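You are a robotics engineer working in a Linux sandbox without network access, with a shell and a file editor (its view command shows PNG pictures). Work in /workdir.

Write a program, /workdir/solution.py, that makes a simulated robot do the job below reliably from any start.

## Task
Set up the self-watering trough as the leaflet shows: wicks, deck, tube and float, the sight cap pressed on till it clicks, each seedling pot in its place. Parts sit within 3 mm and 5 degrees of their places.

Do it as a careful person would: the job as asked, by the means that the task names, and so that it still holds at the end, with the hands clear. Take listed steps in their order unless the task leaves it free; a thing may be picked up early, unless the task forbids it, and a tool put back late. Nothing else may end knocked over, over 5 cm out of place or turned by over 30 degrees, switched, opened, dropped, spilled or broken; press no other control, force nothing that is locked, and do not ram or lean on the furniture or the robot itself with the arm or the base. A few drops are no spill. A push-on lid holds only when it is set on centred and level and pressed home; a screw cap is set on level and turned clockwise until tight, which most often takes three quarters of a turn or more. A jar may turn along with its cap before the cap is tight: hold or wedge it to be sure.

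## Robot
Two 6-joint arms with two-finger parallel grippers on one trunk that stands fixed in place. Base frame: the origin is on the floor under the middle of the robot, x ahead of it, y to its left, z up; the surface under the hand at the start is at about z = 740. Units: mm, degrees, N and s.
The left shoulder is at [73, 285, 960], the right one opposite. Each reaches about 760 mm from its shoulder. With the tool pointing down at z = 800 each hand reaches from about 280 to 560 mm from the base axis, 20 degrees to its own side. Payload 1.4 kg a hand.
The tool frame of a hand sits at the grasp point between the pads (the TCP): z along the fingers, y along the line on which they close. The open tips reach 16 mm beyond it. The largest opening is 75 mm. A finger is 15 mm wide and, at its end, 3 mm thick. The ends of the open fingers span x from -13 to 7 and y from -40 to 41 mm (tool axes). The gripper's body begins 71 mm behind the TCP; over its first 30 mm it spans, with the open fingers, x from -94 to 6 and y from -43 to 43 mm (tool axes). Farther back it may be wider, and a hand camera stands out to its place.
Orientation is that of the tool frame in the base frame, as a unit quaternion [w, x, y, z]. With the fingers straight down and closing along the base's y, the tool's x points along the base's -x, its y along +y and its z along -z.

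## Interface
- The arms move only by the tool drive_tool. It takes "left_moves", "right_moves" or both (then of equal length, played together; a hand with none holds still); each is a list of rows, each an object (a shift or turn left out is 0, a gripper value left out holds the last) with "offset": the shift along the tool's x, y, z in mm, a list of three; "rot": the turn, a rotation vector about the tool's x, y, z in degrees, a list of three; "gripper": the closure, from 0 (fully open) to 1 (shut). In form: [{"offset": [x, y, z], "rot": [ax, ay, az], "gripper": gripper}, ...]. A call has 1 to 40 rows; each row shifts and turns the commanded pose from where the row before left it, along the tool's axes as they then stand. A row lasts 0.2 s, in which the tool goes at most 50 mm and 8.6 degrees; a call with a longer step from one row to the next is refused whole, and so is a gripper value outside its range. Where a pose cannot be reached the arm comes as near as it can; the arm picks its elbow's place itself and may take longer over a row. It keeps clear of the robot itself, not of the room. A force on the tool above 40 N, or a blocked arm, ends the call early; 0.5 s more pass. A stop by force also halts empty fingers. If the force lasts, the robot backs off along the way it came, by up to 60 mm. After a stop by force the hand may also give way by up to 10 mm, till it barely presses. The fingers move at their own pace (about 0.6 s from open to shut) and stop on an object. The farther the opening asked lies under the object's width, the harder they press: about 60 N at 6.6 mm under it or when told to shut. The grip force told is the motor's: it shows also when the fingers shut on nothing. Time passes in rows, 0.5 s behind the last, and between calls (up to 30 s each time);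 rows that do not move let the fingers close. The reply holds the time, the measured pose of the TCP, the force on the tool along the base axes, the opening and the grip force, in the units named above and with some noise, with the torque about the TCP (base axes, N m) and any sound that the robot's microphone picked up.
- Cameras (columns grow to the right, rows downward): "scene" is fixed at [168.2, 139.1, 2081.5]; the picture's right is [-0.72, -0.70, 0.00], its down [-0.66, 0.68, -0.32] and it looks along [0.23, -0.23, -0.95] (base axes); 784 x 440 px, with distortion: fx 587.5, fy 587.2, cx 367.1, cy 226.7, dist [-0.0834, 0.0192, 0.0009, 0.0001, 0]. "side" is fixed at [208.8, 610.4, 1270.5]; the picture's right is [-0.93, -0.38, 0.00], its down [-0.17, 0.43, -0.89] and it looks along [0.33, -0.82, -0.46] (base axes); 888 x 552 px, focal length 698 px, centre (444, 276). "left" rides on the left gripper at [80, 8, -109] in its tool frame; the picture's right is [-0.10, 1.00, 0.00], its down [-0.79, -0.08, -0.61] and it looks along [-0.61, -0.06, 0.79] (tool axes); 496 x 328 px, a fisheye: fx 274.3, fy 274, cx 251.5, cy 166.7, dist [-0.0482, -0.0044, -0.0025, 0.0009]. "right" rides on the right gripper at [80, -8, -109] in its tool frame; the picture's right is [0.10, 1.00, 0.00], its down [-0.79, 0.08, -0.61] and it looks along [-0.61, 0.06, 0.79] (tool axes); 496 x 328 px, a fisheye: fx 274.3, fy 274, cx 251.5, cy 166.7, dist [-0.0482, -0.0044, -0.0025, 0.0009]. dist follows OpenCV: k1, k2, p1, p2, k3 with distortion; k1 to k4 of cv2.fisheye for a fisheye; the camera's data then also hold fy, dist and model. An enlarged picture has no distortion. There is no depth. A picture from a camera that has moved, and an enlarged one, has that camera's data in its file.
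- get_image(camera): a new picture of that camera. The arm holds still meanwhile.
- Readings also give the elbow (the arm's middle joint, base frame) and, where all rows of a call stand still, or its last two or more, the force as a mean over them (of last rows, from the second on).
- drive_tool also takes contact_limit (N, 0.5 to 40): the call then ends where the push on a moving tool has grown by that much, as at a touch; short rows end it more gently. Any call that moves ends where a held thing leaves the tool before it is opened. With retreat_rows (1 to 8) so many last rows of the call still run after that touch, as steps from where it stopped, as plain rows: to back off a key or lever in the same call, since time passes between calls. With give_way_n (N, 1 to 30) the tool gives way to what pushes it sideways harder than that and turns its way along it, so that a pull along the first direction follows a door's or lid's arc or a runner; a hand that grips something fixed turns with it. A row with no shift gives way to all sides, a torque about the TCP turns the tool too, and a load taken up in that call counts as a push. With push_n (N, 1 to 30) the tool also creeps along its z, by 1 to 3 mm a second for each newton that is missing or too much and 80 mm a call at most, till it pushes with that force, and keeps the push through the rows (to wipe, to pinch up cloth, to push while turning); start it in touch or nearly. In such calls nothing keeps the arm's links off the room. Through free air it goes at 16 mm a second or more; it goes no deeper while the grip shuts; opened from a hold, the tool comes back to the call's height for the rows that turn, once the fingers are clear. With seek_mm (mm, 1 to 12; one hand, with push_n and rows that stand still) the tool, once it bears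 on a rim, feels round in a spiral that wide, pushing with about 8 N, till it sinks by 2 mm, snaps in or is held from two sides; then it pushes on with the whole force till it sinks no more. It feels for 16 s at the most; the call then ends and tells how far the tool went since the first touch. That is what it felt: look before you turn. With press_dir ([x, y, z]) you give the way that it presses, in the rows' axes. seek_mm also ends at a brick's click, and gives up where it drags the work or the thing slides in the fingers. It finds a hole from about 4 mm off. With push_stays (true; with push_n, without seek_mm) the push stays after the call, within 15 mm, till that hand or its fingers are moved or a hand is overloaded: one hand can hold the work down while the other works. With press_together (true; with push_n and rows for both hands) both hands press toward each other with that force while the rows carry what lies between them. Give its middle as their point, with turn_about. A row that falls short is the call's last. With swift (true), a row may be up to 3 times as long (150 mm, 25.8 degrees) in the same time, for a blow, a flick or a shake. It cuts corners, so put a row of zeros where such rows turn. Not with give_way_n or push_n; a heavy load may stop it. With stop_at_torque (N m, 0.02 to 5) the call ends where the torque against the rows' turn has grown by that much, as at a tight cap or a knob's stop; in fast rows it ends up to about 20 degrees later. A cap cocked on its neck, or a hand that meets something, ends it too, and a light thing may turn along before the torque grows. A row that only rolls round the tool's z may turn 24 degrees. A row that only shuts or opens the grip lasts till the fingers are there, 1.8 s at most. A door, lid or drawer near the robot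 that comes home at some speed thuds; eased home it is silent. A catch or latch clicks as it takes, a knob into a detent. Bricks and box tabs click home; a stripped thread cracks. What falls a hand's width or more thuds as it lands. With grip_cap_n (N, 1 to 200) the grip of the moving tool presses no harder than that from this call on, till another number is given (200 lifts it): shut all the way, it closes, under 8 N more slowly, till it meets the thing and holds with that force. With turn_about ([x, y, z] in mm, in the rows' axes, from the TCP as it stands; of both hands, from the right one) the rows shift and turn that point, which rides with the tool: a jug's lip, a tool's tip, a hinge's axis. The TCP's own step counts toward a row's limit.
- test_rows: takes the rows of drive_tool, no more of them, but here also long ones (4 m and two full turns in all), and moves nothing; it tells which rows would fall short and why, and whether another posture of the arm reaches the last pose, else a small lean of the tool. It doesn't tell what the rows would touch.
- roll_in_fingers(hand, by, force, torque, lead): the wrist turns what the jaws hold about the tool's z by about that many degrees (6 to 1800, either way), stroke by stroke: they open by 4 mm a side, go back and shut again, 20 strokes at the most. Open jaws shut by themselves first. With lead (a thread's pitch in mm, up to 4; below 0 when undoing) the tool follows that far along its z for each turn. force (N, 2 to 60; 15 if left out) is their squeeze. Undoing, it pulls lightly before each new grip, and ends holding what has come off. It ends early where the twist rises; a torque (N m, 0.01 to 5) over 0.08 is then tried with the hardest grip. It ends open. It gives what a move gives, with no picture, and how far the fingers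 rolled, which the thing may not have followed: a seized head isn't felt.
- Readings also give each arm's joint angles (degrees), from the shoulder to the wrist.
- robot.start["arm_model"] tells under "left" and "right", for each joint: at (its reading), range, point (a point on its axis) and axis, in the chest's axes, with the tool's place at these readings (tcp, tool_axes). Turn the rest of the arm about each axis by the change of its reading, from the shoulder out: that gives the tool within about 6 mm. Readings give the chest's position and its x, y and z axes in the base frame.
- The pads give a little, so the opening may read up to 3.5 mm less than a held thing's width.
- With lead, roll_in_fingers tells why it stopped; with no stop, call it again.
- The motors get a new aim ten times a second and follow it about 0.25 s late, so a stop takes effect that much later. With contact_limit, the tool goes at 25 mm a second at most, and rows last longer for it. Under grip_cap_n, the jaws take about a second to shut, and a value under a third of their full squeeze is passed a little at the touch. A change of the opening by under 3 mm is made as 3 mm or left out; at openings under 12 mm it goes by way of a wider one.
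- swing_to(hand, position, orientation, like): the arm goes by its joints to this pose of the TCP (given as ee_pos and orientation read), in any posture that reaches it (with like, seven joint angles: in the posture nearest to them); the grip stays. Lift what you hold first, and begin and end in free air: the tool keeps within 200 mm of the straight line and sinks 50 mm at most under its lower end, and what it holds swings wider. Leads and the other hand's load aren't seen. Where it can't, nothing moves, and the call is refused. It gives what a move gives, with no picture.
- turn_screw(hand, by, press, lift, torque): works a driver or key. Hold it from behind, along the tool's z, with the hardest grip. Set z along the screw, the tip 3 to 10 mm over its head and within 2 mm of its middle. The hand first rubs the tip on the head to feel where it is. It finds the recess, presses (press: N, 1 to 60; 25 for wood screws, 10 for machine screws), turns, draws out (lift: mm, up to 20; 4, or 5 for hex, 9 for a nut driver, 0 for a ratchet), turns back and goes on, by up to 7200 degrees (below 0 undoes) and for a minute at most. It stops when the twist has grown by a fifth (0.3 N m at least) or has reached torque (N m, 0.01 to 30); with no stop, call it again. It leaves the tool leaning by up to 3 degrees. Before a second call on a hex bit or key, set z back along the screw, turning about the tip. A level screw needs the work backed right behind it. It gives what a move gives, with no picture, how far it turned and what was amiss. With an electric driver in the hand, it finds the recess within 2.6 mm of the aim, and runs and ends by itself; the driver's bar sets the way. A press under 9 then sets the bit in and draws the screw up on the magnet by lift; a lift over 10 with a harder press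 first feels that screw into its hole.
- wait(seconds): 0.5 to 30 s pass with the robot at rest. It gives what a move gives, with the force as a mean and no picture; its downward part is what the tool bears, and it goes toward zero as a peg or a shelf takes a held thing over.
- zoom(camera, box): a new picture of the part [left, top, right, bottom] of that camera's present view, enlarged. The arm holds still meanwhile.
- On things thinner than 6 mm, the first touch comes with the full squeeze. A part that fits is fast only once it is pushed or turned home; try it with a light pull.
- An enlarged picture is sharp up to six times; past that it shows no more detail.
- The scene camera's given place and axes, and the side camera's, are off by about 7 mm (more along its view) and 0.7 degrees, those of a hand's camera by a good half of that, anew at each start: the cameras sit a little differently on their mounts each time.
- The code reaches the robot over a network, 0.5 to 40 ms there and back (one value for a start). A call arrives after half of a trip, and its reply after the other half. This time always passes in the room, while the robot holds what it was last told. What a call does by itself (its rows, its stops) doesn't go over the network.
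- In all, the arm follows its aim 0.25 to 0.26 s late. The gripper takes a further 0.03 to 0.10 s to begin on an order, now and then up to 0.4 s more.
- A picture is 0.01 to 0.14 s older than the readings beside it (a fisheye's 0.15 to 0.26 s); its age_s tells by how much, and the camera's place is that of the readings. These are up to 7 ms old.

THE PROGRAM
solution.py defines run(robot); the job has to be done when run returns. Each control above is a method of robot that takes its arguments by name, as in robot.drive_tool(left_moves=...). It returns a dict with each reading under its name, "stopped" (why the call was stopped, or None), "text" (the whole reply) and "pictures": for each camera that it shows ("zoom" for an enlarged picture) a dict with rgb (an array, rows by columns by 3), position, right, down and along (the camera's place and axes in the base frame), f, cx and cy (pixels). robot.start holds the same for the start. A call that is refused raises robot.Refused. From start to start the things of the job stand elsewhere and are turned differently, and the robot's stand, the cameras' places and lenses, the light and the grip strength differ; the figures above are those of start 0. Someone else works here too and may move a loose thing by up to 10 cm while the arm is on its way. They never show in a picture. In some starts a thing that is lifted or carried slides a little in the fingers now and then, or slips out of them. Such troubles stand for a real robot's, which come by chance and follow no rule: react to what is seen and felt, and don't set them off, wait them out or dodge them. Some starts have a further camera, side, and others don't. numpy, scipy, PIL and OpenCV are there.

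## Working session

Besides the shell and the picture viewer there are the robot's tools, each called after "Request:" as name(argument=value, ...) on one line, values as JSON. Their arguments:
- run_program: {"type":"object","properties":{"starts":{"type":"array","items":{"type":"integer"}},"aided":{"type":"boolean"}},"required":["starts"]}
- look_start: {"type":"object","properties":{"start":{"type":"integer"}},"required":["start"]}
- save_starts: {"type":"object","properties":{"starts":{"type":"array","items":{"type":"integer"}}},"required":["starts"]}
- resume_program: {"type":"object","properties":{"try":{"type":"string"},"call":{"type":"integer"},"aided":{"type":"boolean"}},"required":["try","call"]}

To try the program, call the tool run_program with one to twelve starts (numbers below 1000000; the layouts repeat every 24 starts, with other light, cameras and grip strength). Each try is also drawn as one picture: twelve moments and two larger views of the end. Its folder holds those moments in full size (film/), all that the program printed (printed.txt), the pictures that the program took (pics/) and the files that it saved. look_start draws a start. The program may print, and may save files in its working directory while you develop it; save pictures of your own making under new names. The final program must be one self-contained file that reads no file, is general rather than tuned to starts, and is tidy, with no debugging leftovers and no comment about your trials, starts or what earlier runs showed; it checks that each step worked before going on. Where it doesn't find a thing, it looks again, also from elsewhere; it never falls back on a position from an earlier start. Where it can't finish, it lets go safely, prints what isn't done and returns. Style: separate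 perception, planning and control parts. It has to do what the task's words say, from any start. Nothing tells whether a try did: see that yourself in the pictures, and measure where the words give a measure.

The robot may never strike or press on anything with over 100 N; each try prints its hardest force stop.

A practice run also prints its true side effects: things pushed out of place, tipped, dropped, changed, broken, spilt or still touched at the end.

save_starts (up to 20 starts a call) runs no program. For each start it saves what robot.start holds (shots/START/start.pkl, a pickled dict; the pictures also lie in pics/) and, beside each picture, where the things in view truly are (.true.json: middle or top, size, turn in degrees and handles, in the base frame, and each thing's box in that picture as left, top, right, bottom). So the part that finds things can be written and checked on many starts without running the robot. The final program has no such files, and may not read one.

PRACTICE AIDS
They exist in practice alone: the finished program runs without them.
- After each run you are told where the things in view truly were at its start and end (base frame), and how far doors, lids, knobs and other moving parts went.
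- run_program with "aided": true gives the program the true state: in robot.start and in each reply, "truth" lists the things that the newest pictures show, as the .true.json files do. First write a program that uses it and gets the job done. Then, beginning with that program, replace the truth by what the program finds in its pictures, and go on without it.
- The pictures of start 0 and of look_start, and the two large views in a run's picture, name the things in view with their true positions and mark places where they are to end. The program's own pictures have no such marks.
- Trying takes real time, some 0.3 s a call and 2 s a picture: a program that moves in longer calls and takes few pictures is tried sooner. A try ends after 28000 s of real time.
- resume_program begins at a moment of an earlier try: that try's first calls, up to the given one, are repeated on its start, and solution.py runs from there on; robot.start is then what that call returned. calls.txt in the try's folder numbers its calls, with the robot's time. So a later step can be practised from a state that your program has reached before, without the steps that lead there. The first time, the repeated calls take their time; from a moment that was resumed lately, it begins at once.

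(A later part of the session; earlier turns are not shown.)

Request:
run_program(starts=[45,26,25,28,31,32,33,35,36,37,38,39])

```text
start 45: the program ran to its end; ended at 666 s after 271 calls; force stops 0; side effects: none; picture: runs/034_start45/film.png
truly, at the start (base frame, mm): watering trough middle [588.0, -140.0, 771.0], turned -90.0 degrees; clay wick middle [478.0, -48.0, 758.0], turned 115.0 degrees; clay wick middle [326.0, -171.0, 758.0], turned -164.0 degrees; clay wick middle [573.0, -304.0, 758.0], turned 23.0 degrees; pot deck middle [499.0, 184.0, 754.0], turned 117.0 degrees; level tube middle [681.0, -329.0, 775.0], turned 58.0 degrees; level float middle [383.0, -123.0, 789.0], turned -98.0 degrees; pink seedling pot middle [491.0, -125.0, 787.0], turned 131.0 degrees; yellow seedling pot middle [411.0, -281.0, 787.0], turned 139.0 degrees; blue seedling pot middle [423.0, -519.0, 787.0], turned -42.0 degrees; sight cap middle [669.0, -257.0, 755.0], turned -118.0 degrees; parts block middle [389.0, -80.0, 748.0], turned -98.0 degrees; filter screen middle [488.0, -565.0, 757.0], turned -90.0 degrees; valve wheel middle [398.0, -615.0, 753.0], turned -90.0 degrees; filter bowl middle [583.0, -580.0, 767.0], turned -90.0 degrees; pressure gauge middle [408.0, -700.0, 755.0], turned -65.0 degrees
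truly, at the end (base frame, mm): watering trough middle [561.0, -133.0, 771.0], turned -78.0 degrees; clay wick middle [377.0, 222.0, 758.0], turned 116.0 degrees; clay wick middle [570.0, -173.0, 766.0], turned -172.0 degrees; clay wick middle [523.0, -66.0, 766.0], turned -41.0 degrees; pot deck middle [499.0, 184.0, 754.0], turned 117.0 degrees; level tube middle [681.0, -329.0, 775.0], turned 58.0 degrees; level float middle [383.0, -123.0, 789.0], turned -98.0 degrees; pink seedling pot middle [475.0, -129.0, 787.0], turned 125.0 degrees; yellow seedling pot middle [411.0, -281.0, 787.0], turned 139.0 degrees; blue seedling pot middle [423.0, -519.0, 787.0], turned -42.0 degrees; sight cap middle [669.0, -257.0, 755.0], turned -118.0 degrees; plant carton back bottom flap middle [382.0, 620.0, 751.0], turned to 0.0 degrees (shut 90.0, open 0.0); plant carton right bottom flap middle [386.0, 585.0, 744.0], turned to -0.0 degrees (shut 90.0, open 0.0); valve wheel middle [398.0, -615.0, 753.0], turned -90.0 degrees; pressure gauge middle [408.0, -700.0, 755.0], turned -65.0 degrees
truly, parts that move: plant carton back bottom flap turns from 90 (shut) to 0 (open) degrees: 0 at the start, 0 to 0 on the way, 0 at the end; plant carton right bottom flap turns from 90 (shut) to 0 (open) degrees: -0 at the start, -0 to -0 on the way, -0 at the end; plant carton right wall turns from 90 (shut) to 0 (open) degrees: 2 at the start, 2 to 2 on the way, 2 at the end
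Trouble: the wick doesn't sit right
Trouble: the fingers didn't close well on the wick
Trouble: the wick isn't where it was
Trouble: the wick isn't where it was
Trouble: the wick isn't where it was
Trouble: the fingers didn't close well on the wick
Trouble: the wick isn't where it was
Not done: wick, deck, tube, float, sight cap, yellow pot, pink pot, blue pot

start 26: the program ran to its end; ended at 583 s after 344 calls; force stops 0; side effects: none; picture: runs/034_start26/film.png
truly, at the start (base frame, mm): watering trough middle [622.0, -163.0, 771.0], turned 82.0 degrees; clay wick middle [383.0, -256.0, 758.0], turned -21.0 degrees; clay wick middle [524.0, 191.0, 758.0], turned -82.0 degrees; clay wick middle [465.0, -14.0, 758.0], turned -134.0 degrees; pot deck middle [559.0, 102.0, 754.0], turned -7.0 degrees; level tube middle [454.0, -383.0, 775.0], turned 130.0 degrees; level float middle [363.0, -127.0, 789.0], turned -110.0 degrees; pink seedling pot middle [458.0, -299.0, 787.0], turned 131.0 degrees; yellow seedling pot middle [613.0, -428.0, 787.0], turned 59.0 degrees; blue seedling pot middle [503.0, -97.0, 787.0], turned -47.0 degrees; sight cap middle [509.0, -186.0, 755.0], turned 5.0 degrees; parts block middle [378.0, -86.0, 748.0], turned -110.0 degrees; valve wheel middle [398.0, -615.0, 753.0], turned -90.0 degrees; filter screen middle [488.0, -565.0, 757.0], turned -90.0 degrees; pressure gauge middle [408.0, -700.0, 755.0], turned -65.0 degrees; filter bowl middle [583.0, -580.0, 767.0], turned -90.0 degrees
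truly, at the end (base frame, mm): watering trough middle [622.0, -163.0, 771.0], turned 82.0 degrees; clay wick middle [608.0, -259.0, 766.0], turned -31.0 degrees; clay wick middle [627.0, -122.0, 766.0], turned -154.0 degrees; clay wick middle [616.0, -203.0, 766.0], turned -164.0 degrees; pot deck middle [622.0, -164.0, 804.0], turned 82.0 degrees; level tube middle [636.0, -66.0, 783.0], turned -178.0 degrees; level float middle [636.0, -67.0, 792.0], turned -120.0 degrees; pink seedling pot middle [610.0, -260.0, 812.0], turned -180.0 degrees; yellow seedling pot middle [617.0, -204.0, 812.0], turned 119.0 degrees; blue seedling pot middle [627.0, -123.0, 812.0], turned -21.0 degrees; sight cap middle [636.0, -66.0, 835.0], turned -168.0 degrees; valve wheel middle [398.0, -615.0, 753.0], turned -90.0 degrees; plant carton back bottom flap middle [382.0, 620.0, 751.0], turned to 0.0 degrees (shut 90.0, open 0.0); plant carton right bottom flap middle [386.0, 585.0, 744.0], turned to -0.0 degrees (shut 90.0, open 0.0); pressure gauge middle [408.0, -700.0, 755.0], turned -65.0 degrees
truly, parts that move: plant carton back bottom flap turns from 90 (shut) to 0 (open) degrees: 0 at the start, 0 to 0 on the way, 0 at the end; plant carton right bottom flap turns from 90 (shut) to 0 (open) degrees: -0 at the start, -0 to -0 on the way, -0 at the end; plant carton right wall turns from 90 (shut) to 0 (open) degrees: 2 at the start, 2 to 2 on the way, 2 at the end; plant carton right top flap turns from 90 (shut) to 0 (open) degrees: -0 at the start, -0 to -0 on the way, -0 at the end
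The trough is set up.

start 25: the simulator could not run this start; take another

start 28: the program ran to its end; ended at 572 s after 329 calls; force stops 0; side effects: none; picture: runs/034_start28/film.png
truly, at the start (base frame, mm): watering trough middle [538.0, -90.0, 771.0], turned -90.0 degrees; clay wick middle [470.0, -32.0, 758.0], turned 152.0 degrees; clay wick middle [575.0, 74.0, 758.0], turned -13.0 degrees; clay wick middle [344.0, -336.0, 758.0], turned 16.0 degrees; pot deck middle [415.0, 194.0, 754.0], turned 172.0 degrees; level tube middle [624.0, -288.0, 775.0], turned -42.0 degrees; level float middle [358.0, -113.0, 789.0], turned -90.0 degrees; pink seedling pot middle [357.0, -394.0, 787.0], turned -71.0 degrees; yellow seedling pot middle [291.0, -188.0, 787.0], turned -94.0 degrees; blue seedling pot middle [412.0, -233.0, 787.0], turned 100.0 degrees; sight cap middle [439.0, -117.0, 755.0], turned 116.0 degrees; parts block middle [358.0, -70.0, 748.0], turned -90.0 degrees; address label middle [463.0, 440.0, 815.0], turned -90.0 degrees; label feeder middle [489.0, 440.0, 777.0], turned -90.0 degrees
truly, at the end (base frame, mm): watering trough middle [538.0, -90.0, 771.0], turned -90.0 degrees; clay wick middle [538.0, -129.0, 766.0], turned 152.0 degrees; clay wick middle [538.0, 8.0, 766.0], turned 47.0 degrees; clay wick middle [538.0, -50.0, 766.0], turned 56.0 degrees; pot deck middle [538.0, -89.0, 804.0], turned -90.0 degrees; level tube middle [538.0, -188.0, 783.0], turned -35.0 degrees; level float middle [538.0, -188.0, 792.0], turned -100.0 degrees; pink seedling pot middle [539.0, 8.0, 812.0], turned -31.0 degrees; yellow seedling pot middle [539.0, -49.0, 812.0], turned -82.0 degrees; blue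 seedling pot middle [536.0, -128.0, 812.0], turned 162.0 degrees; sight cap middle [538.0, -188.0, 835.0], turned -180.0 degrees; plant carton right bottom flap middle [336.0, 635.0, 744.0], turned to -0.0 degrees (shut 90.0, open 0.0); plant carton back bottom flap middle [332.0, 670.0, 751.0], turned to 0.0 degrees (shut 90.0, open 0.0); valve wheel middle [348.0, -565.0, 753.0], turned -90.0 degrees; pressure gauge middle [358.0, -650.0, 755.0], turned -65.0 degrees; address label middle [463.0, 440.0, 815.0], turned -90.0 degrees
truly, parts that move: plant carton right bottom flap turns from 90 (shut) to 0 (open) degrees: -0 at the start, -0 to -0 on the way, -0 at the end; plant carton back bottom flap turns from 90 (shut) to 0 (open) degrees: 0 at the start, 0 to 0 on the way, 0 at the end; plant carton right wall turns from 90 (shut) to 0 (open) degrees: 2 at the start, 2 to 2 on the way, 2 at the end
The trough is set up.

start 31: the simulator could not run this start; take another

start 32: the program ran to its end; ended at 577 s after 344 calls; force stops 0; side effects: none; picture: runs/034_start32/film.png
truly, at the start (base frame, mm): watering trough middle [655.0, -66.0, 771.0], turned -83.0 degrees; clay wick middle [533.0, -176.0, 758.0], turned 1.0 degrees; clay wick middle [569.0, -94.0, 758.0], turned -131.0 degrees; clay wick middle [539.0, 110.0, 758.0], turned -37.0 degrees; pot deck middle [564.0, 192.0, 754.0], turned -6.0 degrees; level tube middle [570.0, -155.0, 775.0], turned -91.0 degrees; level float middle [451.0, -108.0, 789.0], turned -92.0 degrees; pink seedling pot middle [500.0, -375.0, 787.0], turned -45.0 degrees; yellow seedling pot middle [518.0, -273.0, 787.0], turned 25.0 degrees; blue seedling pot middle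 [393.0, -332.0, 787.0], turned -22.0 degrees; sight cap middle [432.0, -224.0, 755.0], turned 86.0 degrees; valve wheel middle [448.0, -565.0, 753.0], turned -90.0 degrees; address label middle [563.0, 440.0, 815.0], turned -90.0 degrees; plant carton right bottom flap middle [436.0, 635.0, 744.0], turned to -0.0 degrees (shut 90.0, open 0.0); pressure gauge middle [458.0, -650.0, 755.0], turned -65.0 degrees; plant carton back bottom flap middle [432.0, 670.0, 751.0], turned to 0.0 degrees (shut 90.0, open 0.0)
truly, at the end (base frame, mm): watering trough middle [655.0, -66.0, 771.0], turned -83.0 degrees; clay wick middle [651.0, -26.0, 766.0], turned 13.0 degrees; clay wick middle [643.0, 31.0, 766.0], turned -97.0 degrees; clay wick middle [660.0, -105.0, 766.0], turned -72.0 degrees; pot deck middle [654.0, -65.0, 804.0], turned -83.0 degrees; level tube middle [668.0, -163.0, 783.0], turned -101.0 degrees; level float middle [667.0, -163.0, 792.0], turned -112.0 degrees; pink seedling pot middle [643.0, 32.0, 812.0], turned 5.0 degrees; yellow seedling pot middle [650.0, -26.0, 812.0], turned 85.0 degrees; blue seedling pot middle [658.0, -104.0, 812.0], turned -2.0 degrees; sight cap middle [668.0, -163.0, 835.0], turned -165.0 degrees; valve wheel middle [448.0, -565.0, 753.0], turned -90.0 degrees; pressure gauge middle [458.0, -650.0, 755.0], turned -65.0 degrees
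truly, parts that move: plant carton right bottom flap turns from 90 (shut) to 0 (open) degrees: -0 at the start, -0 to -0 on the way, -0 at the end; plant carton back bottom flap turns from 90 (shut) to 0 (open) degrees: 0 at the start, 0 to 0 on the way, 0 at the end
The trough is set up.

start 33: the program ran to its end; ended at 586 s after 336 calls; force stops 0; side effects: none; picture: runs/034_start33/film.png
truly, at the start (base frame, mm): watering trough middle [468.0, -188.0, 771.0], turned 78.0 degrees; clay wick middle [348.0, -364.0, 758.0], turned 121.0 degrees; clay wick middle [492.0, 11.0, 758.0], turned -14.0 degrees; clay wick middle [567.0, -169.0, 758.0], turned -166.0 degrees; pot deck middle [502.0, 156.0, 754.0], turned -28.0 degrees; level tube middle [357.0, -265.0, 775.0], turned 88.0 degrees; level float middle [358.0, -163.0, 789.0], turned -90.0 degrees; pink seedling pot middle [502.0, -495.0, 787.0], turned 125.0 degrees; yellow seedling pot middle [613.0, -284.0, 787.0], turned 21.0 degrees; blue seedling pot middle [348.0, -446.0, 787.0], turned 154.0 degrees; sight cap middle [625.0, -155.0, 755.0], turned -97.0 degrees; parts block middle [358.0, -120.0, 748.0], turned -90.0 degrees; address label middle [463.0, 390.0, 815.0], turned -90.0 degrees; filter screen middle [438.0, -565.0, 757.0], turned -90.0 degrees; valve wheel middle [348.0, -615.0, 753.0], turned -90.0 degrees; label feeder middle [489.0, 390.0, 777.0], turned -90.0 degrees
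truly, at the end (base frame, mm): watering trough middle [468.0, -188.0, 771.0], turned 78.0 degrees; clay wick middle [459.0, -227.0, 766.0], turned 141.0 degrees; clay wick middle [447.0, -283.0, 766.0], turned -55.0 degrees; clay wick middle [476.0, -149.0, 766.0], turned -155.0 degrees; pot deck middle [467.0, -188.0, 804.0], turned 78.0 degrees; level tube middle [489.0, -93.0, 783.0], turned 92.0 degrees; level float middle [488.0, -92.0, 792.0], turned -80.0 degrees; pink seedling pot middle [446.0, -285.0, 812.0], turned 4.0 degrees; yellow seedling pot middle [458.0, -228.0, 812.0], turned 61.0 degrees; blue seedling pot middle [475.0, -148.0, 812.0], turned -127.0 degrees; sight cap middle [489.0, -93.0, 835.0], turned 151.0 degrees; plant carton back bottom flap middle [332.0, 620.0, 751.0], turned to 0.0 degrees (shut 90.0, open 0.0); plant carton right bottom flap middle [336.0, 585.0, 744.0], turned to -0.0 degrees (shut 90.0, open 0.0); valve wheel middle [348.0, -615.0, 753.0], turned -90.0 degrees; plant carton back wall middle [426.0, 620.0, 751.0], turned to 178.0 degrees (shut 90.0, open 0.0); plant carton right wall middle [426.0, 585.0, 744.0], turned to 2.0 degrees (shut 90.0, open 0.0)
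truly, parts that move: plant carton back bottom flap turns from 90 (shut) to 0 (open) degrees: 0 at the start, 0 to 0 on the way, 0 at the end; plant carton right bottom flap turns from 90 (shut) to 0 (open) degrees: -0 at the start, -0 to -0 on the way, -0 at the end; plant carton right wall turns from 90 (shut) to 0 (open) degrees: 2 at the start, 2 to 2 on the way, 2 at the end; plant carton back wall turns from 90 (shut) to 0 (open) degrees: 178 at the start, 178 to 178 on the way, 178 at the end
The trough is set up.

start 35: the simulator could not run this start; take another

start 36: the simulator could not run this start; take another

start 37: the program did not end by itself; ended at 48 s after 17 calls; force stops 0; side effects: none; picture: runs/034_start37/film.png
truly, at the start (base frame, mm): watering trough middle [559.0, -11.0, 771.0], turned -119.0 degrees; clay wick middle [378.0, -293.0, 758.0], turned 162.0 degrees; clay wick middle [535.0, -247.0, 758.0], turned 92.0 degrees; clay wick middle [375.0, -242.0, 758.0], turned 57.0 degrees; pot deck middle [510.0, 262.0, 754.0], turned -177.0 degrees; level tube middle [377.0, -411.0, 775.0], turned 167.0 degrees; level float middle [396.0, -121.0, 789.0], turned -98.0 degrees; pink seedling pot middle [604.0, -385.0, 787.0], turned -92.0 degrees; yellow seedling pot middle [646.0, -238.0, 787.0], turned -94.0 degrees; blue seedling pot middle [443.0, -290.0, 787.0], turned 160.0 degrees; sight cap middle [407.0, 123.0, 755.0], turned -113.0 degrees; valve wheel middle [398.0, -515.0, 753.0], turned -90.0 degrees; pressure gauge middle [408.0, -600.0, 755.0], turned -65.0 degrees; parts block middle [402.0, -79.0, 748.0], turned -98.0 degrees; filter screen middle [488.0, -465.0, 757.0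], turned -90.0 degrees; filter bowl middle [583.0, -480.0, 767.0], turned -90.0 degrees
truly, at the end (base frame, mm): watering trough middle [559.0, -11.0, 771.0], turned -119.0 degrees; clay wick middle [378.0, -293.0, 758.0], turned 162.0 degrees; clay wick middle [535.0, -247.0, 758.0], turned 92.0 degrees; clay wick middle [375.0, -242.0, 758.0], turned 57.0 degrees; pot deck middle [510.0, 262.0, 754.0], turned -177.0 degrees; level tube middle [377.0, -411.0, 775.0], turned 167.0 degrees; level float middle [396.0, -121.0, 789.0], turned -98.0 degrees; pink seedling pot middle [604.0, -385.0, 787.0], turned -92.0 degrees; yellow seedling pot middle [646.0, -238.0, 787.0], turned -94.0 degrees; blue seedling pot middle [443.0, -290.0, 787.0], turned 160.0 degrees; sight cap middle [407.0, 123.0, 755.0], turned -113.0 degrees; parts block middle [402.0, -79.0, 748.0], turned -98.0 degrees; trough leaflet middle [839.0, -55.0, 873.0], turned -95.0 degrees; plant carton right bottom flap middle [386.0, 685.0, 744.0], turned to -0.0 degrees (shut 90.0, open 0.0); plant carton back bottom flap middle [382.0, 720.0, 751.0], turned to 0.0 degrees (shut 90.0, open 0.0)
truly, parts that move: plant carton right bottom flap turns from 90 (shut) to 0 (open) degrees: -0 at the start, -0 to -0 on the way, -0 at the end; plant carton back bottom flap turns from 90 (shut) to 0 (open) degrees: 0 at the start, 0 to 0 on the way, 0 at the end

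start 38: the program ran to its end; ended at 1054 s after 582 calls; force stops 0; side effects: none; picture: runs/034_start38/film.png
truly, at the start (base frame, mm): watering trough middle [568.0, -158.0, 771.0], turned -94.0 degrees; clay wick middle [296.0, -125.0, 758.0], turned -163.0 degrees; clay wick middle [389.0, -311.0, 758.0], turned -19.0 degrees; clay wick middle [419.0, -134.0, 758.0], turned 129.0 degrees; pot deck middle [550.0, 129.0, 754.0], turned -99.0 degrees; level tube middle [576.0, -337.0, 775.0], turned 46.0 degrees; level float middle [358.0, -213.0, 789.0], turned -90.0 degrees; pink seedling pot middle [458.0, -264.0, 787.0], turned 126.0 degrees; yellow seedling pot middle [571.0, -436.0, 787.0], turned 167.0 degrees; blue seedling pot middle [357.0, -397.0, 787.0], turned -47.0 degrees; sight cap middle [267.0, -421.0, 755.0], turned 8.0 degrees; parts block middle [358.0, -170.0, 748.0], turned -90.0 degrees; filter screen middle [438.0, -615.0, 757.0], turned -90.0 degrees; address label middle [463.0, 340.0, 815.0], turned -90.0 degrees; valve wheel middle [348.0, -665.0, 753.0], turned -90.0 degrees; label feeder middle [489.0, 340.0, 777.0], turned -90.0 degrees
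truly, at the end (base frame, mm): watering trough middle [574.0, -159.0, 771.0], turned -96.0 degrees; clay wick middle [584.0, -61.0, 766.0], turned 156.0 degrees; clay wick middle [577.0, -119.0, 766.0], turned -21.0 degrees; clay wick middle [569.0, -199.0, 766.0], turned 117.0 degrees; pot deck middle [575.0, -160.0, 804.0], turned -96.0 degrees; level tube middle [564.0, -257.0, 783.0], turned 45.0 degrees; level float middle [563.0, -257.0, 792.0], turned -109.0 degrees; pink seedling pot middle [585.0, -62.0, 812.0], turned 134.0 degrees; yellow seedling pot middle [578.0, -121.0, 812.0], turned -123.0 degrees; blue seedling pot middle [570.0, -199.0, 812.0], turned 43.0 degrees; sight cap middle [564.0, -257.0, 835.0], turned 152.0 degrees; plant carton back bottom flap middle [332.0, 570.0, 751.0], turned to 0.0 degrees (shut 90.0, open 0.0); plant carton right bottom flap middle [336.0, 535.0, 744.0], turned to -0.0 degrees (shut 90.0, open 0.0); plant carton front bottom flap middle [332.0, 720.0, 742.0], turned to 0.0 degrees (shut 90.0, open 0.0); plant carton left bottom flap middle [336.0, 755.0, 748.0], turned to 0.0 degrees (shut 90.0, open 0.0); plant carton back wall middle [426.0, 570.0, 751.0], turned to 178.0 degrees (shut 90.0, open 0.0)
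truly, parts that move: plant carton back bottom flap turns from 90 (shut) to 0 (open) degrees: 0 at the start, 0 to 0 on the way, 0 at the end; plant carton right bottom flap turns from 90 (shut) to 0 (open) degrees: -0 at the start, -0 to -0 on the way, -0 at the end; plant carton front bottom flap turns from 90 (shut) to 0 (open) degrees: 0 at the start, 0 to 0 on the way, 0 at the end; plant carton left bottom flap turns from 90 (shut) to 0 (open) degrees: 0 at the start, 0 to 0 on the way, 0 at the end; plant carton right top flap turns from 90 (shut) to 0 (open) degrees: -0 at the start, -0 to -0 on the way, -0 at the end; plant carton right wall turns from 90 (shut) to 0 (open) degrees: 2 at the start, 2 to 2 on the way, 2 at the end; plant carton back top flap turns from 90 (shut) to 0 (open) degrees: 0 at the start, 0 to 0 on the way, 0 at the end; plant carton back wall turns from 90 (shut) to 0 (open) degrees: 178 at the start, 178 to 178 on the way, 178 at the end
Trouble: something is under the deck
Trouble: the deck doesn't go in
Trouble: the deck doesn't go in
Trouble: the deck doesn't go in
Trouble: the pink pot doesn't go in
The trough is set up.

start 39: the simulator could not run this start; take another
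```

```bash
cd /workdir; free -m; df -h /workdir /tmp | cat; du -sh runs; ls runs | grep 034; echo; cat runs/034_start37/printed.txt; tail -8 runs/034_start37/out.txt | cut -c1-200; tail -4 runs/034_start37/calls.txt | cut -c1-200; grep END runs/034*/out.txt; cat /sys/fs/cgroup/memory.max /sys/fs/cgroup/memory.events 2>/dev/null
```

```text
               total        used        free      shared  buff/cache   available
Mem:            3984         355        3542          13         318        3628
Swap:              0           0           0
Filesystem      Size  Used Avail Use% Mounted on
/dev/vda        252G  6.0G   76G   8% /
/dev/vda        252G  6.0G   76G   8% /
3.8G	runs
034_start25
034_start26
034_start28
034_start31
034_start32
034_start33
034_start35
034_start36
034_start37
034_start38
034_start39
034_start45

CHECKPOINT 10 advance
survey [c10 21s] 
   survey c14 -> None []
sight [c14 288s] trough
    settle 0 left [-0.06 -1.74  1.24] 0.3 F [-3.3 -1.5 -0.7]
   find_fingers c16 -> True right
  m1 c17 trough/loose True n363 found 0.90 score 0.62 sur 3 d [11.99 -6.37  5.12] lean 3.1 at [555.  -4. 740.]
  m2 c17 parts block/loose True n21 found 1.00 score 0.62 sur 0 d [ 0.2  -1.67 -0.32] lean 0.1 at [397. -72. 740.]
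14 12.2 s zoom
15 47.9 s drive_tool
16 48.4 s zoom
17 48.4 s zoom
runs/034_start26/out.txt:END 344 1975 s, cpu 154
runs/034_start28/out.txt:END 329 1938 s, cpu 143
runs/034_start32/out.txt:END 344 1942 s, cpu 163
runs/034_start33/out.txt:END 336 1970 s, cpu 149
runs/034_start38/out.txt:END 582 2979 s, cpu 171
runs/034_start45/out.txt:END 271 2082 s, cpu 333
```

```bash
cd /workdir; grep -n "" runs/034_start45/out.txt | cut -c1-190 | grep -v "settle\|CHECK" | sed -n '/approach/,$p' | awk '/Trouble/{n++} {print} n==2{exit}' | tail -105
```

```text
56:  m21 c53 wick/loose True n72 found 0.92 score 0.57 sur 0 d [0.78 0.55 0.45] lean 0.2 at [474. -43. 739.]
59:   take c55 -> None gap 13.0 slip [ -0.56  -0.     1.56   0.03  -0.15 -20.03]
62:insert [c56 506s] az -10 tilt 29 at [578. -91. 845.] drop 0 gap 13.0
63:  m22 c57 wick/held True n48 found 0.92 score 0.63 sur 1 d [-0.71  0.13  1.16] lean 0.5 at [581. -92. 810.]
64:  m23 c58 trough/loose True n310 found 0.93 score 0.66 sur 1 d [-0.3  -1.7   1.37] lean 0.1 at [ 584. -134.  740.]
66:  m24 c61 trough/loose True n240 found 0.95 score 0.69 sur 1 d [-0.47  1.39  1.01] lean 0.2 at [ 584. -134.  740.]
67:  m- c61 wick/held None
68:   look_in c61 -> None rel [-0.08 -1.85 11.61] off 1.87 lean 0.3
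69:   lower c62 -> True to 4 w0 rel [ 1.76 -1.17  4.67] off 2.10 lean 0.1 F [1.4 0.4 2.3]
70:   lower c63 -> True to 0 w0 rel [ 0.48  1.04 -0.18] off 1.14 lean 0.4 F [-3.9 -2.   0.6]
71:release [c63 522s] F [-3.9 -2.   0.6]
73:  m25 c67 trough/loose True n155 found 0.91 score 0.65 sur 1 d [ 0.84 -0.71  0.86] lean 0.3 at [ 584. -134.  740.]
74:  m26 c67 wick/seated True n36 found 0.94 score 0.72 sur 1 d [-0.17 -0.38 -0.29] lean 0.5 at [583. -95. 748.]
75:   sits c67 -> True wick rel [-0.22 -0.39 -0.24] off 0.45 lean 0.4
77:approach [c67 530s] wick right az 70 tilt 35 at [ 569. -303.  776.] -> az 0 tilt 35 at [577. -36. 785.] seat
79:  m27 c70 trough/loose True n144 found 0.78 score 0.47 sur 1 d [-1.11 -1.89 -1.52] lean 0.5 at [ 583. -134.  740.]
80:  m28 c70 sight cap/loose True n111 found 0.68 score 0.43 sur 1 d [-0.29  2.14 -0.6 ] lean 1.4 at [ 677. -226.  755.]
81:  m29 c70 wick/loose True n70 found 1.00 score 0.65 sur 3 d [ 0.85  2.99 -1.04] lean 0.4 at [ 572. -297.  740.]
82:  m30 c70 tube/loose True n50 found 0.98 score 0.75 sur 1 d [ 0.73  0.41 -0.79] lean 0.3 at [ 680. -322.  740.]
83:take [c70 539s] wick right az 70 tilt 35 at [ 570. -303.  776.] w 14 play 7.0
84:  m31 c72 wick/loose True n70 found 0.97 score 0.64 sur 3 d [-0.09  1.99 -2.08] lean 0.4 at [ 572. -297.  740.]
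87:  m32 c78 wick/loose True n72 found 0.94 score 0.61 sur 1 d [ 0.2  -0.22 -1.28] lean 0.1 at [ 572. -297.  740.]
90:   take c80 -> None gap 13.0 slip [ -1.07   0.    -4.56   0.04  -0.06 -69.99]
93:insert [c81 563s] az 10 tilt 35 at [577. -39. 850.] drop 0 gap 13.0
94:  m33 c82 wick/held True n55 found 0.75 score 0.46 sur 32 d [6.04 1.07 0.4 ] lean 13.0 at [588. -38. 809.]
95:  m34 c83 trough/loose True n265 found 0.88 score 0.63 sur 2 d [-0.18  1.03  1.89] lean 0.1 at [ 585. -136.  740.]
97:  m35 c87 trough/loose True n145 found 0.97 score 0.77 sur 2 d [ 2.85 -0.29  2.51] lean 0.6 at [ 585. -136.  740.]
98:  m- c87 wick/held None
99:   look_in c87 -> None rel [-19.62  -8.5    2.98] off 21.39 lean 1.3
100:   SHORT 89  13.0
101:right_grasp_force: 13.8
102:right_joint angles: [27.5, 41.1, 0.0, 92.3, 17.8, 98.8, 19.1]
103:right_elbow: [232.1, -210.0, 1159.0]
104:right joints allow a turn about the tool's z of: [100.0, -140.0]
105:chest position: [-0.1, -0.2, 960.0]
106:chest axes: [[1.0, 0.0, -0.0001], [0.0, 1.0, 0.0], [0.0001, 0.0, 1.0]]
108:  m36 c90 trough/loose False n174 found 0.32 score 0.20 sur 4 d [-3.41  1.47 -0.3 ] lean 0.7 at [ 585. -136.  740.]
109:  m37 c90 wick/held False n51 found 0.18 score 0.11 sur 41 d [1.5  0.13 2.88] lean 0.5 at [503. -80. 759.]
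110:   look_in c90 -> None rel [-81.86 -42.08  10.17] off 92.07 lean 6.5
111:   SHORT 91  13.0
112:right_grasp_force: 14.1
113:right_joint angles: [27.8, 74.4, 0.0, 28.9, 65.5, 98.8, 18.8]
114:right_elbow: [302.9, -172.1, 1031.1]
115:right joints allow a turn about the tool's z of: [100.0, -140.0]
116:chest position: [-0.3, -0.2, 960.0]
117:chest axes: [[1.0, 0.0, 0.0002], [0.0, 1.0, 0.0], [-0.0002, 0.0, 1.0]]
119:  m38 c92 trough/loose False n156 found 0.31 score 0.20 sur 6 d [-6.45  1.46 -3.9 ] lean 1.1 at [ 585. -136.  740.]
120:  m39 c92 wick/held True n49 found 0.65 score 0.40 sur 134 d [4.56 1.51 1.7 ] lean 7.0 at [530. -65. 747.]
121:   look_in c92 -> None rel [-54.09 -27.5   -1.89] off 60.67 lean 4.6
123:  m40 c96 trough/loose False n142 found 0.27 score 0.19 sur 5 d [-5.56  2.41 -3.18] lean 0.8 at [ 585. -136.  740.]
124:  m41 c96 wick/held True n35 found 0.71 score 0.35 sur 51 d [ 1.66 -0.01  4.75] lean 19.5 at [544. -60. 752.]
125:   look_in c96 -> None rel [-40.58 -21.64   3.3 ] off 46.00 lean 20.7
126:   lower c97 -> True to 4 w0 rel [-77.33 -32.51  -0.02] off 83.89 lean 22.2 F [6.  2.5 4.5]
127:release [c97 622s] F [6.  2.5 4.5]
128:   SHORT 99 ger_gap: 18.9
129:right_grasp_force: 0.1
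130:right_joint angles: [25.6, 68.9, 0.0, 32.6, 54.1, 90.3, 18.5]
131:right_elbow: [299.9, -185.1, 1055.0]
132:right joints allow a turn about the tool's z of: [100.0, -140.0]
133:chest position: [-0.1, -0.2, 960.0]
134:chest axes: [[1.0, 0.0, 0.0], [0.0, 1.0, 0.0], [0.0, 0.0, 1.0]]
136:  m42 c102 trough/loose False n129 found 0.15 score 0.12 sur 11 d [5.51 3.91 6.91] lean 1.6 at [ 585. -136.  740.]
137:  m43 c102 wick/seated False n33 found 0.00 score 0.03 sur 0 d [0.31 0.72 0.46] lean 0.1 at [584. -38. 749.]
138:   sits c102 -> False wick rel [0. 0. 0.] off 0.00 lean 0.0
140:  m44 c104 trough/loose True n132 found 0.72 score 0.47 sur 593 d [-25.79   8.22  -1.52] lean 0.4 at [ 558. -129.  740.]
141:  m45 c104 wick/seated False n39 found 0.00 score 0.01 sur 0 d [0. 0. 0.] lean 0.0 at [538. -34. 749.]
142:   sits c104 -> False wick rel [0. 0. 0.] off 0.00 lean 0.0
144:  m46 c106 trough/loose True n148 found 0.84 score 0.59 sur 3 d [-2.48  0.18  2.44] lean 0.2 at [ 557. -128.  740.]
145:  m47 c106 wick/seated False n30 found 0.27 score 0.08 sur 38 d [-0.37  0.71 -4.27] lean 6.4 at [536. -32. 749.]
146:   sits c106 -> False wick rel [0. 0. 0.] off 0.00 lean 0.0
147:!! Trouble: the wick doesn't sit right
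149:survey [c107 653s] 
150:   survey c111 -> None ['wick']
152:  m48 c113 trough/loose True n180 found 0.89 score 0.66 sur 2 d [ 12.42 -18.36  10.72] lean 2.9 at [ 557. -129.  740.]
153:  m49 c113 deck/loose True n76 found 1.00 score 0.78 sur 2 d [-3.43  0.23  1.98] lean 0.2 at [493. 188. 740.]
154:  m50 c113 parts block/loose True n49 found 1.00 score 0.62 sur 2 d [-1.47  0.41  1.53] lean 0.4 at [385. -78. 740.]
155:  m51 c113 pink pot/loose True n105 found 0.77 score 0.44 sur 0 d [-0.98 -0.07 -0.03] lean 0.1 at [ 473. -126.  740.]
156:   search c113 -> True wick round [535.8 -32.5 740. ] at [ 548.03 -142.03  793.91] axis [ 0.56 -0.82 -0.05]
157:approach [c113 1303s] wick left az -43 tilt 48 at [ 541. -128.  804.] -> az -90 tilt -45 at [367. 168. 773.] stop
158:sight [c113 1303s] wick
160:   find_fingers c115 -> True left
161:  m52 c116 trough/loose True n294 found 0.84 score 0.60 sur 1 d [ 1.38 -1.62  1.97] lean 0.3 at [ 559. -130.  740.]
162:  m53 c116 pink pot/loose True n138 found 0.84 score 0.50 sur 1 d [ 0.05 -1.21 -0.37] lean 0.2 at [ 472. -126.  740.]
163:  m54 c116 wick/loose True n39 found 1.00 score 0.58 sur 27 d [  7.64 -16.98 -10.13] lean 6.7 at [ 542. -140.  789.]
164:  m- c116 parts block/loose None
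166:  m55 c118 trough/loose True n236 found 0.92 score 0.65 sur 0 d [ 0.66 -1.51  0.82] lean 0.2 at [ 558. -129.  740.]
167:  m56 c118 pink pot/loose True n126 found 0.76 score 0.49 sur 1 d [0.07 0.08 0.03] lean 0.2 at [ 472. -125.  740.]
168:  m57 c118 wick/loose True n38 found 0.63 score 0.39 sur 6 d [ 3.04 -5.75 -4.83] lean 2.1 at [ 545. -144.  785.]
169:  m- c118 parts block/loose None
170:take [c118 1343s] wick left az -19 tilt 52 at [ 548. -144.  793.] w 14 play 4.0
172:  m58 c121 trough/loose True n187 found 0.87 score 0.56 sur 4 d [-2.63  1.04  1.79] lean 0.1 at [ 558. -128.  740.]
173:  m59 c121 pink pot/loose True n65 found 0.77 score 0.51 sur 1 d [ 0.03  0.45 -0.58] lean 0.2 at [ 472. -125.  740.]
174:  m60 c121 wick/loose True n20 found 0.75 score 0.55 sur 16 d [ 5.04 -0.26 -3.47] lean 4.1 at [ 548. -145.  782.]
175:  m- c121 parts block/loose None
176:  m- c123 wick/loose None
177:  m61 c124 trough/loose True n126 found 0.79 score 0.49 sur 8 d [ 0.92 -2.26  0.58] lean 1.4 at [ 555. -127.  740.]
178:  m62 c124 pink pot/loose True n64 found 0.77 score 0.47 sur 16 d [-1.32 -0.87  2.08] lean 0.7 at [ 471. -125.  740.]
179:  m- c124 parts block/loose None
180:  m- c124 wick/loose None
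183:  m- c129 wick/loose None
184:  m63 c130 pink pot/loose True n82 found 0.84 score 0.48 sur 2 d [ 0.66 -0.32  1.6 ] lean 0.3 at [ 472. -125.  740.]
185:  m- c130 trough/loose None
186:  m- c130 parts block/loose None
187:  m- c130 wick/loose None
190:!! Trouble: the fingers didn't close well on the wick
```

```bash
cd /workdir; sed -n 83,99p runs/034_start45/out.txt | cut -c1-170; sed -n 107,107p runs/034_start45/out.txt; cd dev; python3 vm.py 034_start45 57 78 82 82r 87 90; python3 - <<'EOF'
from vm import *
D=stream('/workdir/runs/034_start45/drive.pkl')
for d in D:
    if 76<=d['call']<=91: print(d['call'],d['n'],'q0',d['q0'].round(1),'goal',d['goal'].round(1),'lead',d['lead'][:,0].round(1),d['force'])
EOF
```

```text
take [c70 539s] wick right az 70 tilt 35 at [ 570. -303.  776.] w 14 play 7.0
  m31 c72 wick/loose True n70 found 0.97 score 0.64 sur 3 d [-0.09  1.99 -2.08] lean 0.4 at [ 572. -297.  740.]
    settle 2 left [ 0.77 -0.35 -1.01] 0.3 F [ 0.5 -1.4  0.7]
    settle 3 left [ 1.78 -0.67  1.78] 0.3 F [ 0.4 -0.2 -0.4]
  m32 c78 wick/loose True n72 found 0.94 score 0.61 sur 1 d [ 0.2  -0.22 -1.28] lean 0.1 at [ 572. -297.  740.]
    settle 0 left [ 0.28 -1.05  0.99] 0.3 F [ 0.4 -0.2 -0.4]
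    settle 0 left [ 0.28 -1.05  0.99] 0.3 F [ 0.4 -0.2 -0.4]
   take c80 -> None gap 13.0 slip [ -1.07   0.    -4.56   0.04  -0.06 -69.99]
CHECKPOINT 80 advance
    settle 0 left [2.11 0.48 1.51] 0.1 F [ 1.6 -0.1 -0.2]
insert [c81 563s] az 10 tilt 35 at [577. -39. 850.] drop 0 gap 13.0
  m33 c82 wick/held True n55 found 0.75 score 0.46 sur 32 d [6.04 1.07 0.4 ] lean 13.0 at [588. -38. 809.]
  m34 c83 trough/loose True n265 found 0.88 score 0.63 sur 2 d [-0.18  1.03  1.89] lean 0.1 at [ 585. -136.  740.]
    settle 3 left [16.01  7.97  7.2 ] 0.8 F [-0.3 -0.2  0.3]
  m35 c87 trough/loose True n145 found 0.97 score 0.77 sur 2 d [ 2.85 -0.29  2.51] lean 0.6 at [ 585. -136.  740.]
  m- c87 wick/held None
   look_in c87 -> None rel [-19.62  -8.5    2.98] off 21.39 lean 1.3
    settle 2 left [85.66 44.36  3.29] 6.6 F [4.3 2.4 1.6]
76 1 q0 [ -6.1  58.4  66.3  45.4 -31.5 -70.7] goal [ -6.3  58.5  65.4  46.1 -31.4 -70.8] lead [ 0.1 -0.3  0.4 -0.1  0.   0. ] [-1.  -0.2 -0.2]
77 1 q0 [ -6.4  58.6  65.7  46.1 -31.3 -71. ] goal [ -6.3  58.5  65.4  46.1 -31.4 -70.8] lead [ 0.  -0.3  0.3 -0.1  0.   0. ] [ 0.4 -0.2 -0.4]
80 3 q0 [ -6.2  58.   65.5  46.1 -31.2 -70.6] goal [ -6.2  55.5  63.2  50.9 -31.2 -70.6] lead [ 0.1 -0.3  0.2  0.   0.1  0. ] [-0.5 -0.1 -0.3]
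81 19 q0 [ -6.3  55.4  63.6  50.6 -31.3 -70.6] goal [29.1 54.7 57.6 33.5 13.3 18.6] lead [ 0.   0.1 -0.9  0.5  0.   0. ] [ 1.6 -0.1 -0.2]
84 4 q0 [29.1 54.3 58.6 33.1 13.4 18.6] goal [27.8 80.6 13.8 63.4  9.1 19.4] lead [ 0.   3.8 -7.9  4.1 -0.   0.2] [-1.5 -0.7  0.3]
85 1 q0 [27.7 76.9 20.8 59.8  9.1 19.2] goal [27.7 80.7 13.8 63.3  9.  19.3] lead [ -0.    9.3 -19.7  10.1  -0.2  -0. ] [-5.4 -2.   0. ]
86 1 q0 [27.7 75.2 25.6 57.4  9.1 19.5] goal [27.7 80.7 13.8 63.3  9.  19.3] lead [ -0.   18.9 -40.3  20.4  -0.1  -0. ] [-0.3 -0.2  0.3]
88 2 q0 [27.6 71.  34.8 52.9  8.9 19.3] goal [27.6 80.5 13.8 63.   9.1 19.2] lead [  0.1  38.3 -79.5  42.5  -0.5  -0.1] [ 2.3  1.  -0.3]
89 3 q0 [27.5 61.1 52.9 40.8  9.5 19.3] goal [27.6 80.7 13.8 63.3  9.  19.2] lead [0. 0. 0. 0. 0. 0.] [4.3 2.4 1.6]
91 9 q0 [27.6 41.1 92.2 17.8  8.8 19.1] goal [27.6 80.7 13.8 63.3  8.9 19.1] lead [0. 0. 0. 0. 0. 0.] [-8.  -4.5  5.8]
```

View /workdir/v/a.png

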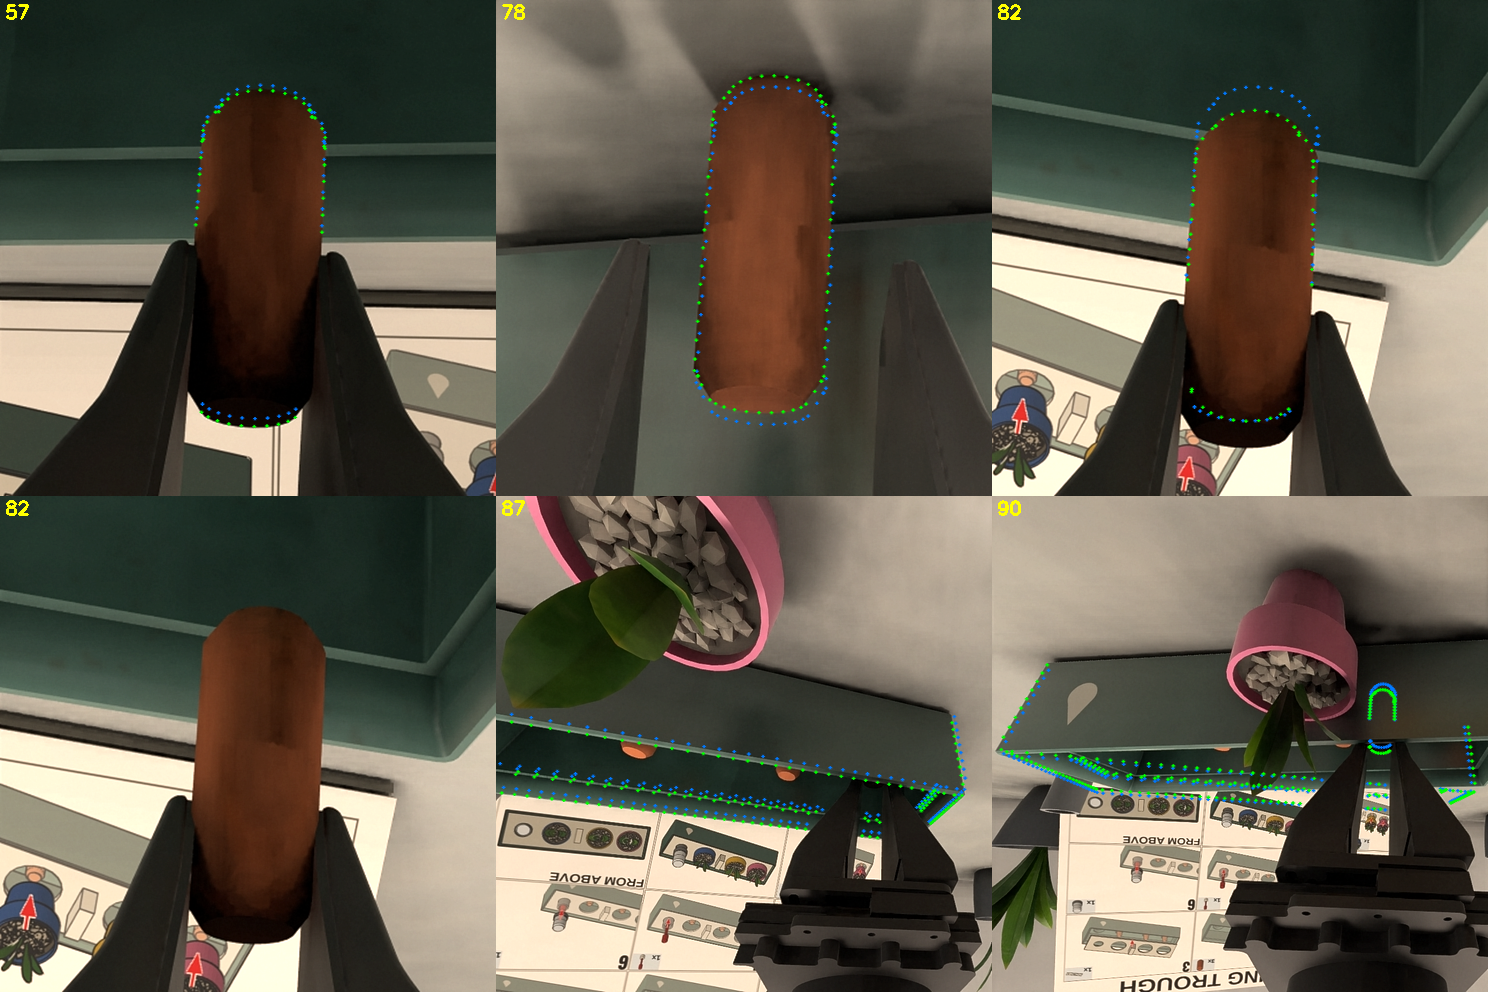

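```bash
cd /workdir; grep -n "" runs/034_start38/out.txt | cut -c1-175 | grep -v "CHECK\|:left\|:right\|:chest" | sed -n '/approach.*deck/,$p' | awk '/Trouble/{n++} {print} n==2{exit}' | grep -v "loose True.*pot\|settle 0"| head -90
```

```text
124:approach [c94 614s] deck left az -9 tilt 22 at [570. 136. 765.] -> az -0 tilt 22 at [483. -25. 765.] stop
125:sight [c94 614s] deck
127:   find_fingers c97 -> True left
128:  m43 c98 trough/loose True n175 found 0.89 score 0.61 sur 23 d [-24.29 -31.15   4.15] lean 7.2 at [ 606. -162.  741.]
129:  m- c98 parts block/loose None
131:  m44 c100 deck/loose True n226 found 1.00 score 0.64 sur 49 d [ 2.66 12.37 -7.95] lean 4.0 at [556. 137. 740.]
132:take [c100 654s] deck left az -13 tilt 15 at [553. 138. 765.] w 12 play 7.0
134:  m45 c102 deck/loose True n222 found 1.00 score 0.71 sur 14 d [ 2.56  4.78 -0.72] lean 2.1 at [552. 137. 740.]
135:  m46 c104 deck/loose True n221 found 1.00 score 0.74 sur 9 d [ 1.16  2.78 -1.29] lean 1.1 at [549. 139. 740.]
136:    settle 3 left [ 1.05 -0.03  0.42] 0.1 F [-1.8 -0.7 -0.1]
137:    settle 1 left [ 0.25 -0.64  0.15] 0.2 F [ 0.1 -0.7  0.6]
138:  m47 c109 deck/loose True n213 found 1.00 score 0.74 sur 4 d [1.4  1.14 0.14] lean 0.9 at [548. 138. 740.]
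139:    settle 2 left [ 0.03 -0.63  0.69] 0.3 F [ 0.8 -0.3 -0.4]
141:   take c113 -> None gap 11.4 slip [-0.    0.53 -0.7   0.19  0.   -0.  ]
143:   SHORT 114 gap: 19.0
150:    settle 1 left [-9.55  4.72 -8.65] 2.4 F [-1.9  2.1  7.9]
151:set_down [c117 1286s] az 16 tilt 16 at [494.  69. 805.] gap 13.5
152:  m48 c118 deck/held True n219 found 0.95 score 0.49 sur 166 d [ 0.34 -2.38  1.99] lean 8.0 at [498.  67. 781.]
153:   SHORT 119 .0
160:    settle 1 left [ -8.72   5.88 -26.23] 3.4 F [-2.1  2.5 15.8]
161:   SHORT 120 gap: 19.0
168:    settle 1 left [ -8.12   5.27 -27.64] 3.1 F [-1.6  1.6 26.7]
169:!! Trouble: something is under the deck
171:   TEXT 121 ['left hand out of reach, approached as far as the arm can: row 16 (row 16: joint 4 at its end (1 is at the shoulder); short by 26.0 mm and 2.0 degrees)']
172:   SHORT 121 t_finger_gap: 19.0
179:   TEXT 122 ['left hand out of reach, approached as far as the arm can: row 1 (row 1: joint 4 at its end (1 is at the shoulder); short by 4.0 mm and 0.0 degrees)']
180:survey [c123 1311s] 
181:   survey c127 -> None []
182:    settle 1 left [ 0.72 -0.28 -0.64] 0.3 F [-1.7  1.6 -0.7]
183:set_down [c129 1333s] az -46 tilt 14 at [421. 101. 795.] gap 11.4
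184:  m49 c130 deck/held True n218 found 0.99 score 0.58 sur 2101 d [ 2.81  1.07 -1.25] lean 8.6 at [426. 101. 770.]
185:    settle 3 left [-0.53  0.21 -0.37] 0.2 F [-0.4  1.3  0.8]
186:    settle 2 left [-2.77 -0.71 -1.18] 0.5 F [-3.4  0.7  0. ]
187:release [c135 1344s] F [-3.4  0.7  0. ]
189:approach [c137 1349s] deck right az 45 tilt 40 at [422.  96. 765.] -> az 78 tilt 40 at [ 592. -172.  815.] seat
190:    settle 1 left [-3.6  -1.92 -2.41] 0.9 F [ 0.2  0.2 -0.6]
191:  m50 c141 deck/loose True n203 found 1.00 score 0.67 sur 27 d [24.03 -1.92  1.57] lean 0.5 at [450.  97. 740.]
192:take [c141 1368s] deck right az 50 tilt 40 at [446.  92. 765.] w 32 play 7.0
193:  m51 c143 deck/loose True n155 found 0.99 score 0.66 sur 1 d [0.11 2.21 1.49] lean 0.2 at [451.  98. 740.]
194:    settle 2 left [0.72 0.72 0.94] 0.2 F [-0.6 -0.2 -0.1]
195:    settle 1 left [ 0.04 -0.85 -0.11] 0.1 F [-0.1  0.2 -0.2]
196:  m52 c147 deck/loose True n115 found 0.90 score 0.62 sur 1 d [-0.64  1.49  1.01] lean 0.1 at [450.  98. 740.]
197:    settle 1 left [0.59 0.8  1.24] 0.3 F [ 1.7  0.5 -0.3]
199:   take c150 -> None gap 31.5 slip [-1.14  0.    1.58  0.    0.35  0.  ]
201:    settle 1 left [-2.68 -0.28 -3.37] 0.4 F [ 0.4  0.5 -0.9]
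202:insert [c152 1395s] az 79 tilt 40 at [ 594. -173.  841.] drop 0 gap 31.5
203:  m53 c153 deck/held True n105 found 0.73 score 0.51 sur 1 d [0.1  0.54 1.13] lean 0.2 at [ 596. -166.  818.]
204:  m- c154 trough/loose None
205:    settle 2 left [-0.63  0.37 -0.26] 0.3 F [-1.  -0.2  0.2]
206:  m- c157 trough/loose None
207:  m54 c157 deck/held True n106 found 0.85 score 0.62 sur 0 d [-0.08 -0.02  0.06] lean 0.0 at [ 594. -166.  805.]
208:   look_in c157 -> None rel [ 1.12 -0.8  14.67] off 1.56 lean 0.1
209:   lower c158 -> False to 6 w0 rel [ 3.07  0.43 13.8 ] off 3.00 lean 0.6 F [-2.3 -0.4  2.7]
210:  m- c159 trough/loose None
211:  m55 c159 deck/held True n106 found 0.87 score 0.62 sur 1 d [-0.03 -0.05  0.11] lean 0.1 at [ 596. -166.  803.]
212:   look_in c159 -> None rel [ 3.1  -0.3  12.98] off 3.07 lean 0.5
213:   lower c160 -> False to 5 w2.0 rel [ 3.65  0.67 14.11] off 3.76 lean 1.0 F [-0.7  0.   1.8]
214:  m- c161 trough/loose None
215:  m56 c161 deck/held True n107 found 0.82 score 0.60 sur 3 d [-0.04 -0.12  0.13] lean 0.3 at [ 597. -166.  804.]
216:   look_in c161 -> None rel [ 4.03 -0.14 13.2 ] off 4.00 lean 0.8
217:    settle 3 left [-0.62 -0.15  0.21] 0.4 F [ 1.4 -0.2 -0.7]
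218:  m- c166 trough/loose None
219:  m57 c166 deck/held True n106 found 0.85 score 0.62 sur 1 d [-0.05 -0.12  0.04] lean 0.3 at [ 594. -166.  804.]
220:   look_in c166 -> None rel [ 1.11 -0.46 14.02] off 1.25 lean 0.2
221:   lower c167 -> False to 6 w0 rel [ 2.1   0.76 13.96] off 2.32 lean 0.7 F [-1.9  0.4  2. ]
222:  m- c168 trough/loose None
223:  m58 c168 deck/held True n107 found 0.87 score 0.62 sur 1 d [-0.01 -0.07  0.  ] lean 0.2 at [ 596. -166.  803.]
224:   look_in c168 -> None rel [ 2.87 -0.07 12.8 ] off 2.78 lean 0.5
225:   lower c169 -> False to 5 w3.0 rel [ 4.01  1.11 14.08] off 4.26 lean 1.4 F [-1.3  0.3  1.9]
226:  m- c170 trough/loose None
227:  m59 c170 deck/held True n108 found 0.84 score 0.59 sur 3 d [-0.05 -0.15  0.03] lean 0.5 at [ 597. -165.  804.]
228:   look_in c170 -> None rel [ 4.21  0.23 13.26] off 4.22 lean 1.3
230:  m- c172 trough/loose None
231:  m60 c172 deck/held True n106 found 0.84 score 0.61 sur 2 d [-0.02 -0.15 -0.02] lean 0.5 at [ 593. -165.  805.]
232:   look_in c172 -> None rel [ 0.4   0.18 14.24] off 0.42 lean 0.2
233:   lower c173 -> False to 6 w0 rel [ 2.36  1.83 13.86] off 3.16 lean 0.8 F [-2.2  0.1  1. ]
234:  m- c174 trough/loose None
235:  m61 c174 deck/held True n108 found 0.86 score 0.60 sur 1 d [-0.05 -0.12  0.07] lean 0.4 at [ 596. -164.  803.]
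236:   look_in c174 -> None rel [ 2.7   1.18 12.99] off 2.99 lean 0.7
237:   lower c175 -> False to 5 w4.0 rel [ 3.73  1.69 14.08] off 4.08 lean 1.2 F [-1.5  0.2  0.6]
238:  m- c176 trough/loose None
239:  m62 c176 deck/held True n109 found 0.86 score 0.60 sur 3 d [-0.03 -0.18  0.01] lean 0.6 at [ 597. -164.  804.]
240:   look_in c176 -> None rel [ 4.15  1.1  13.1 ] off 4.33 lean 1.1
241:!! Trouble: the deck doesn't go in
```

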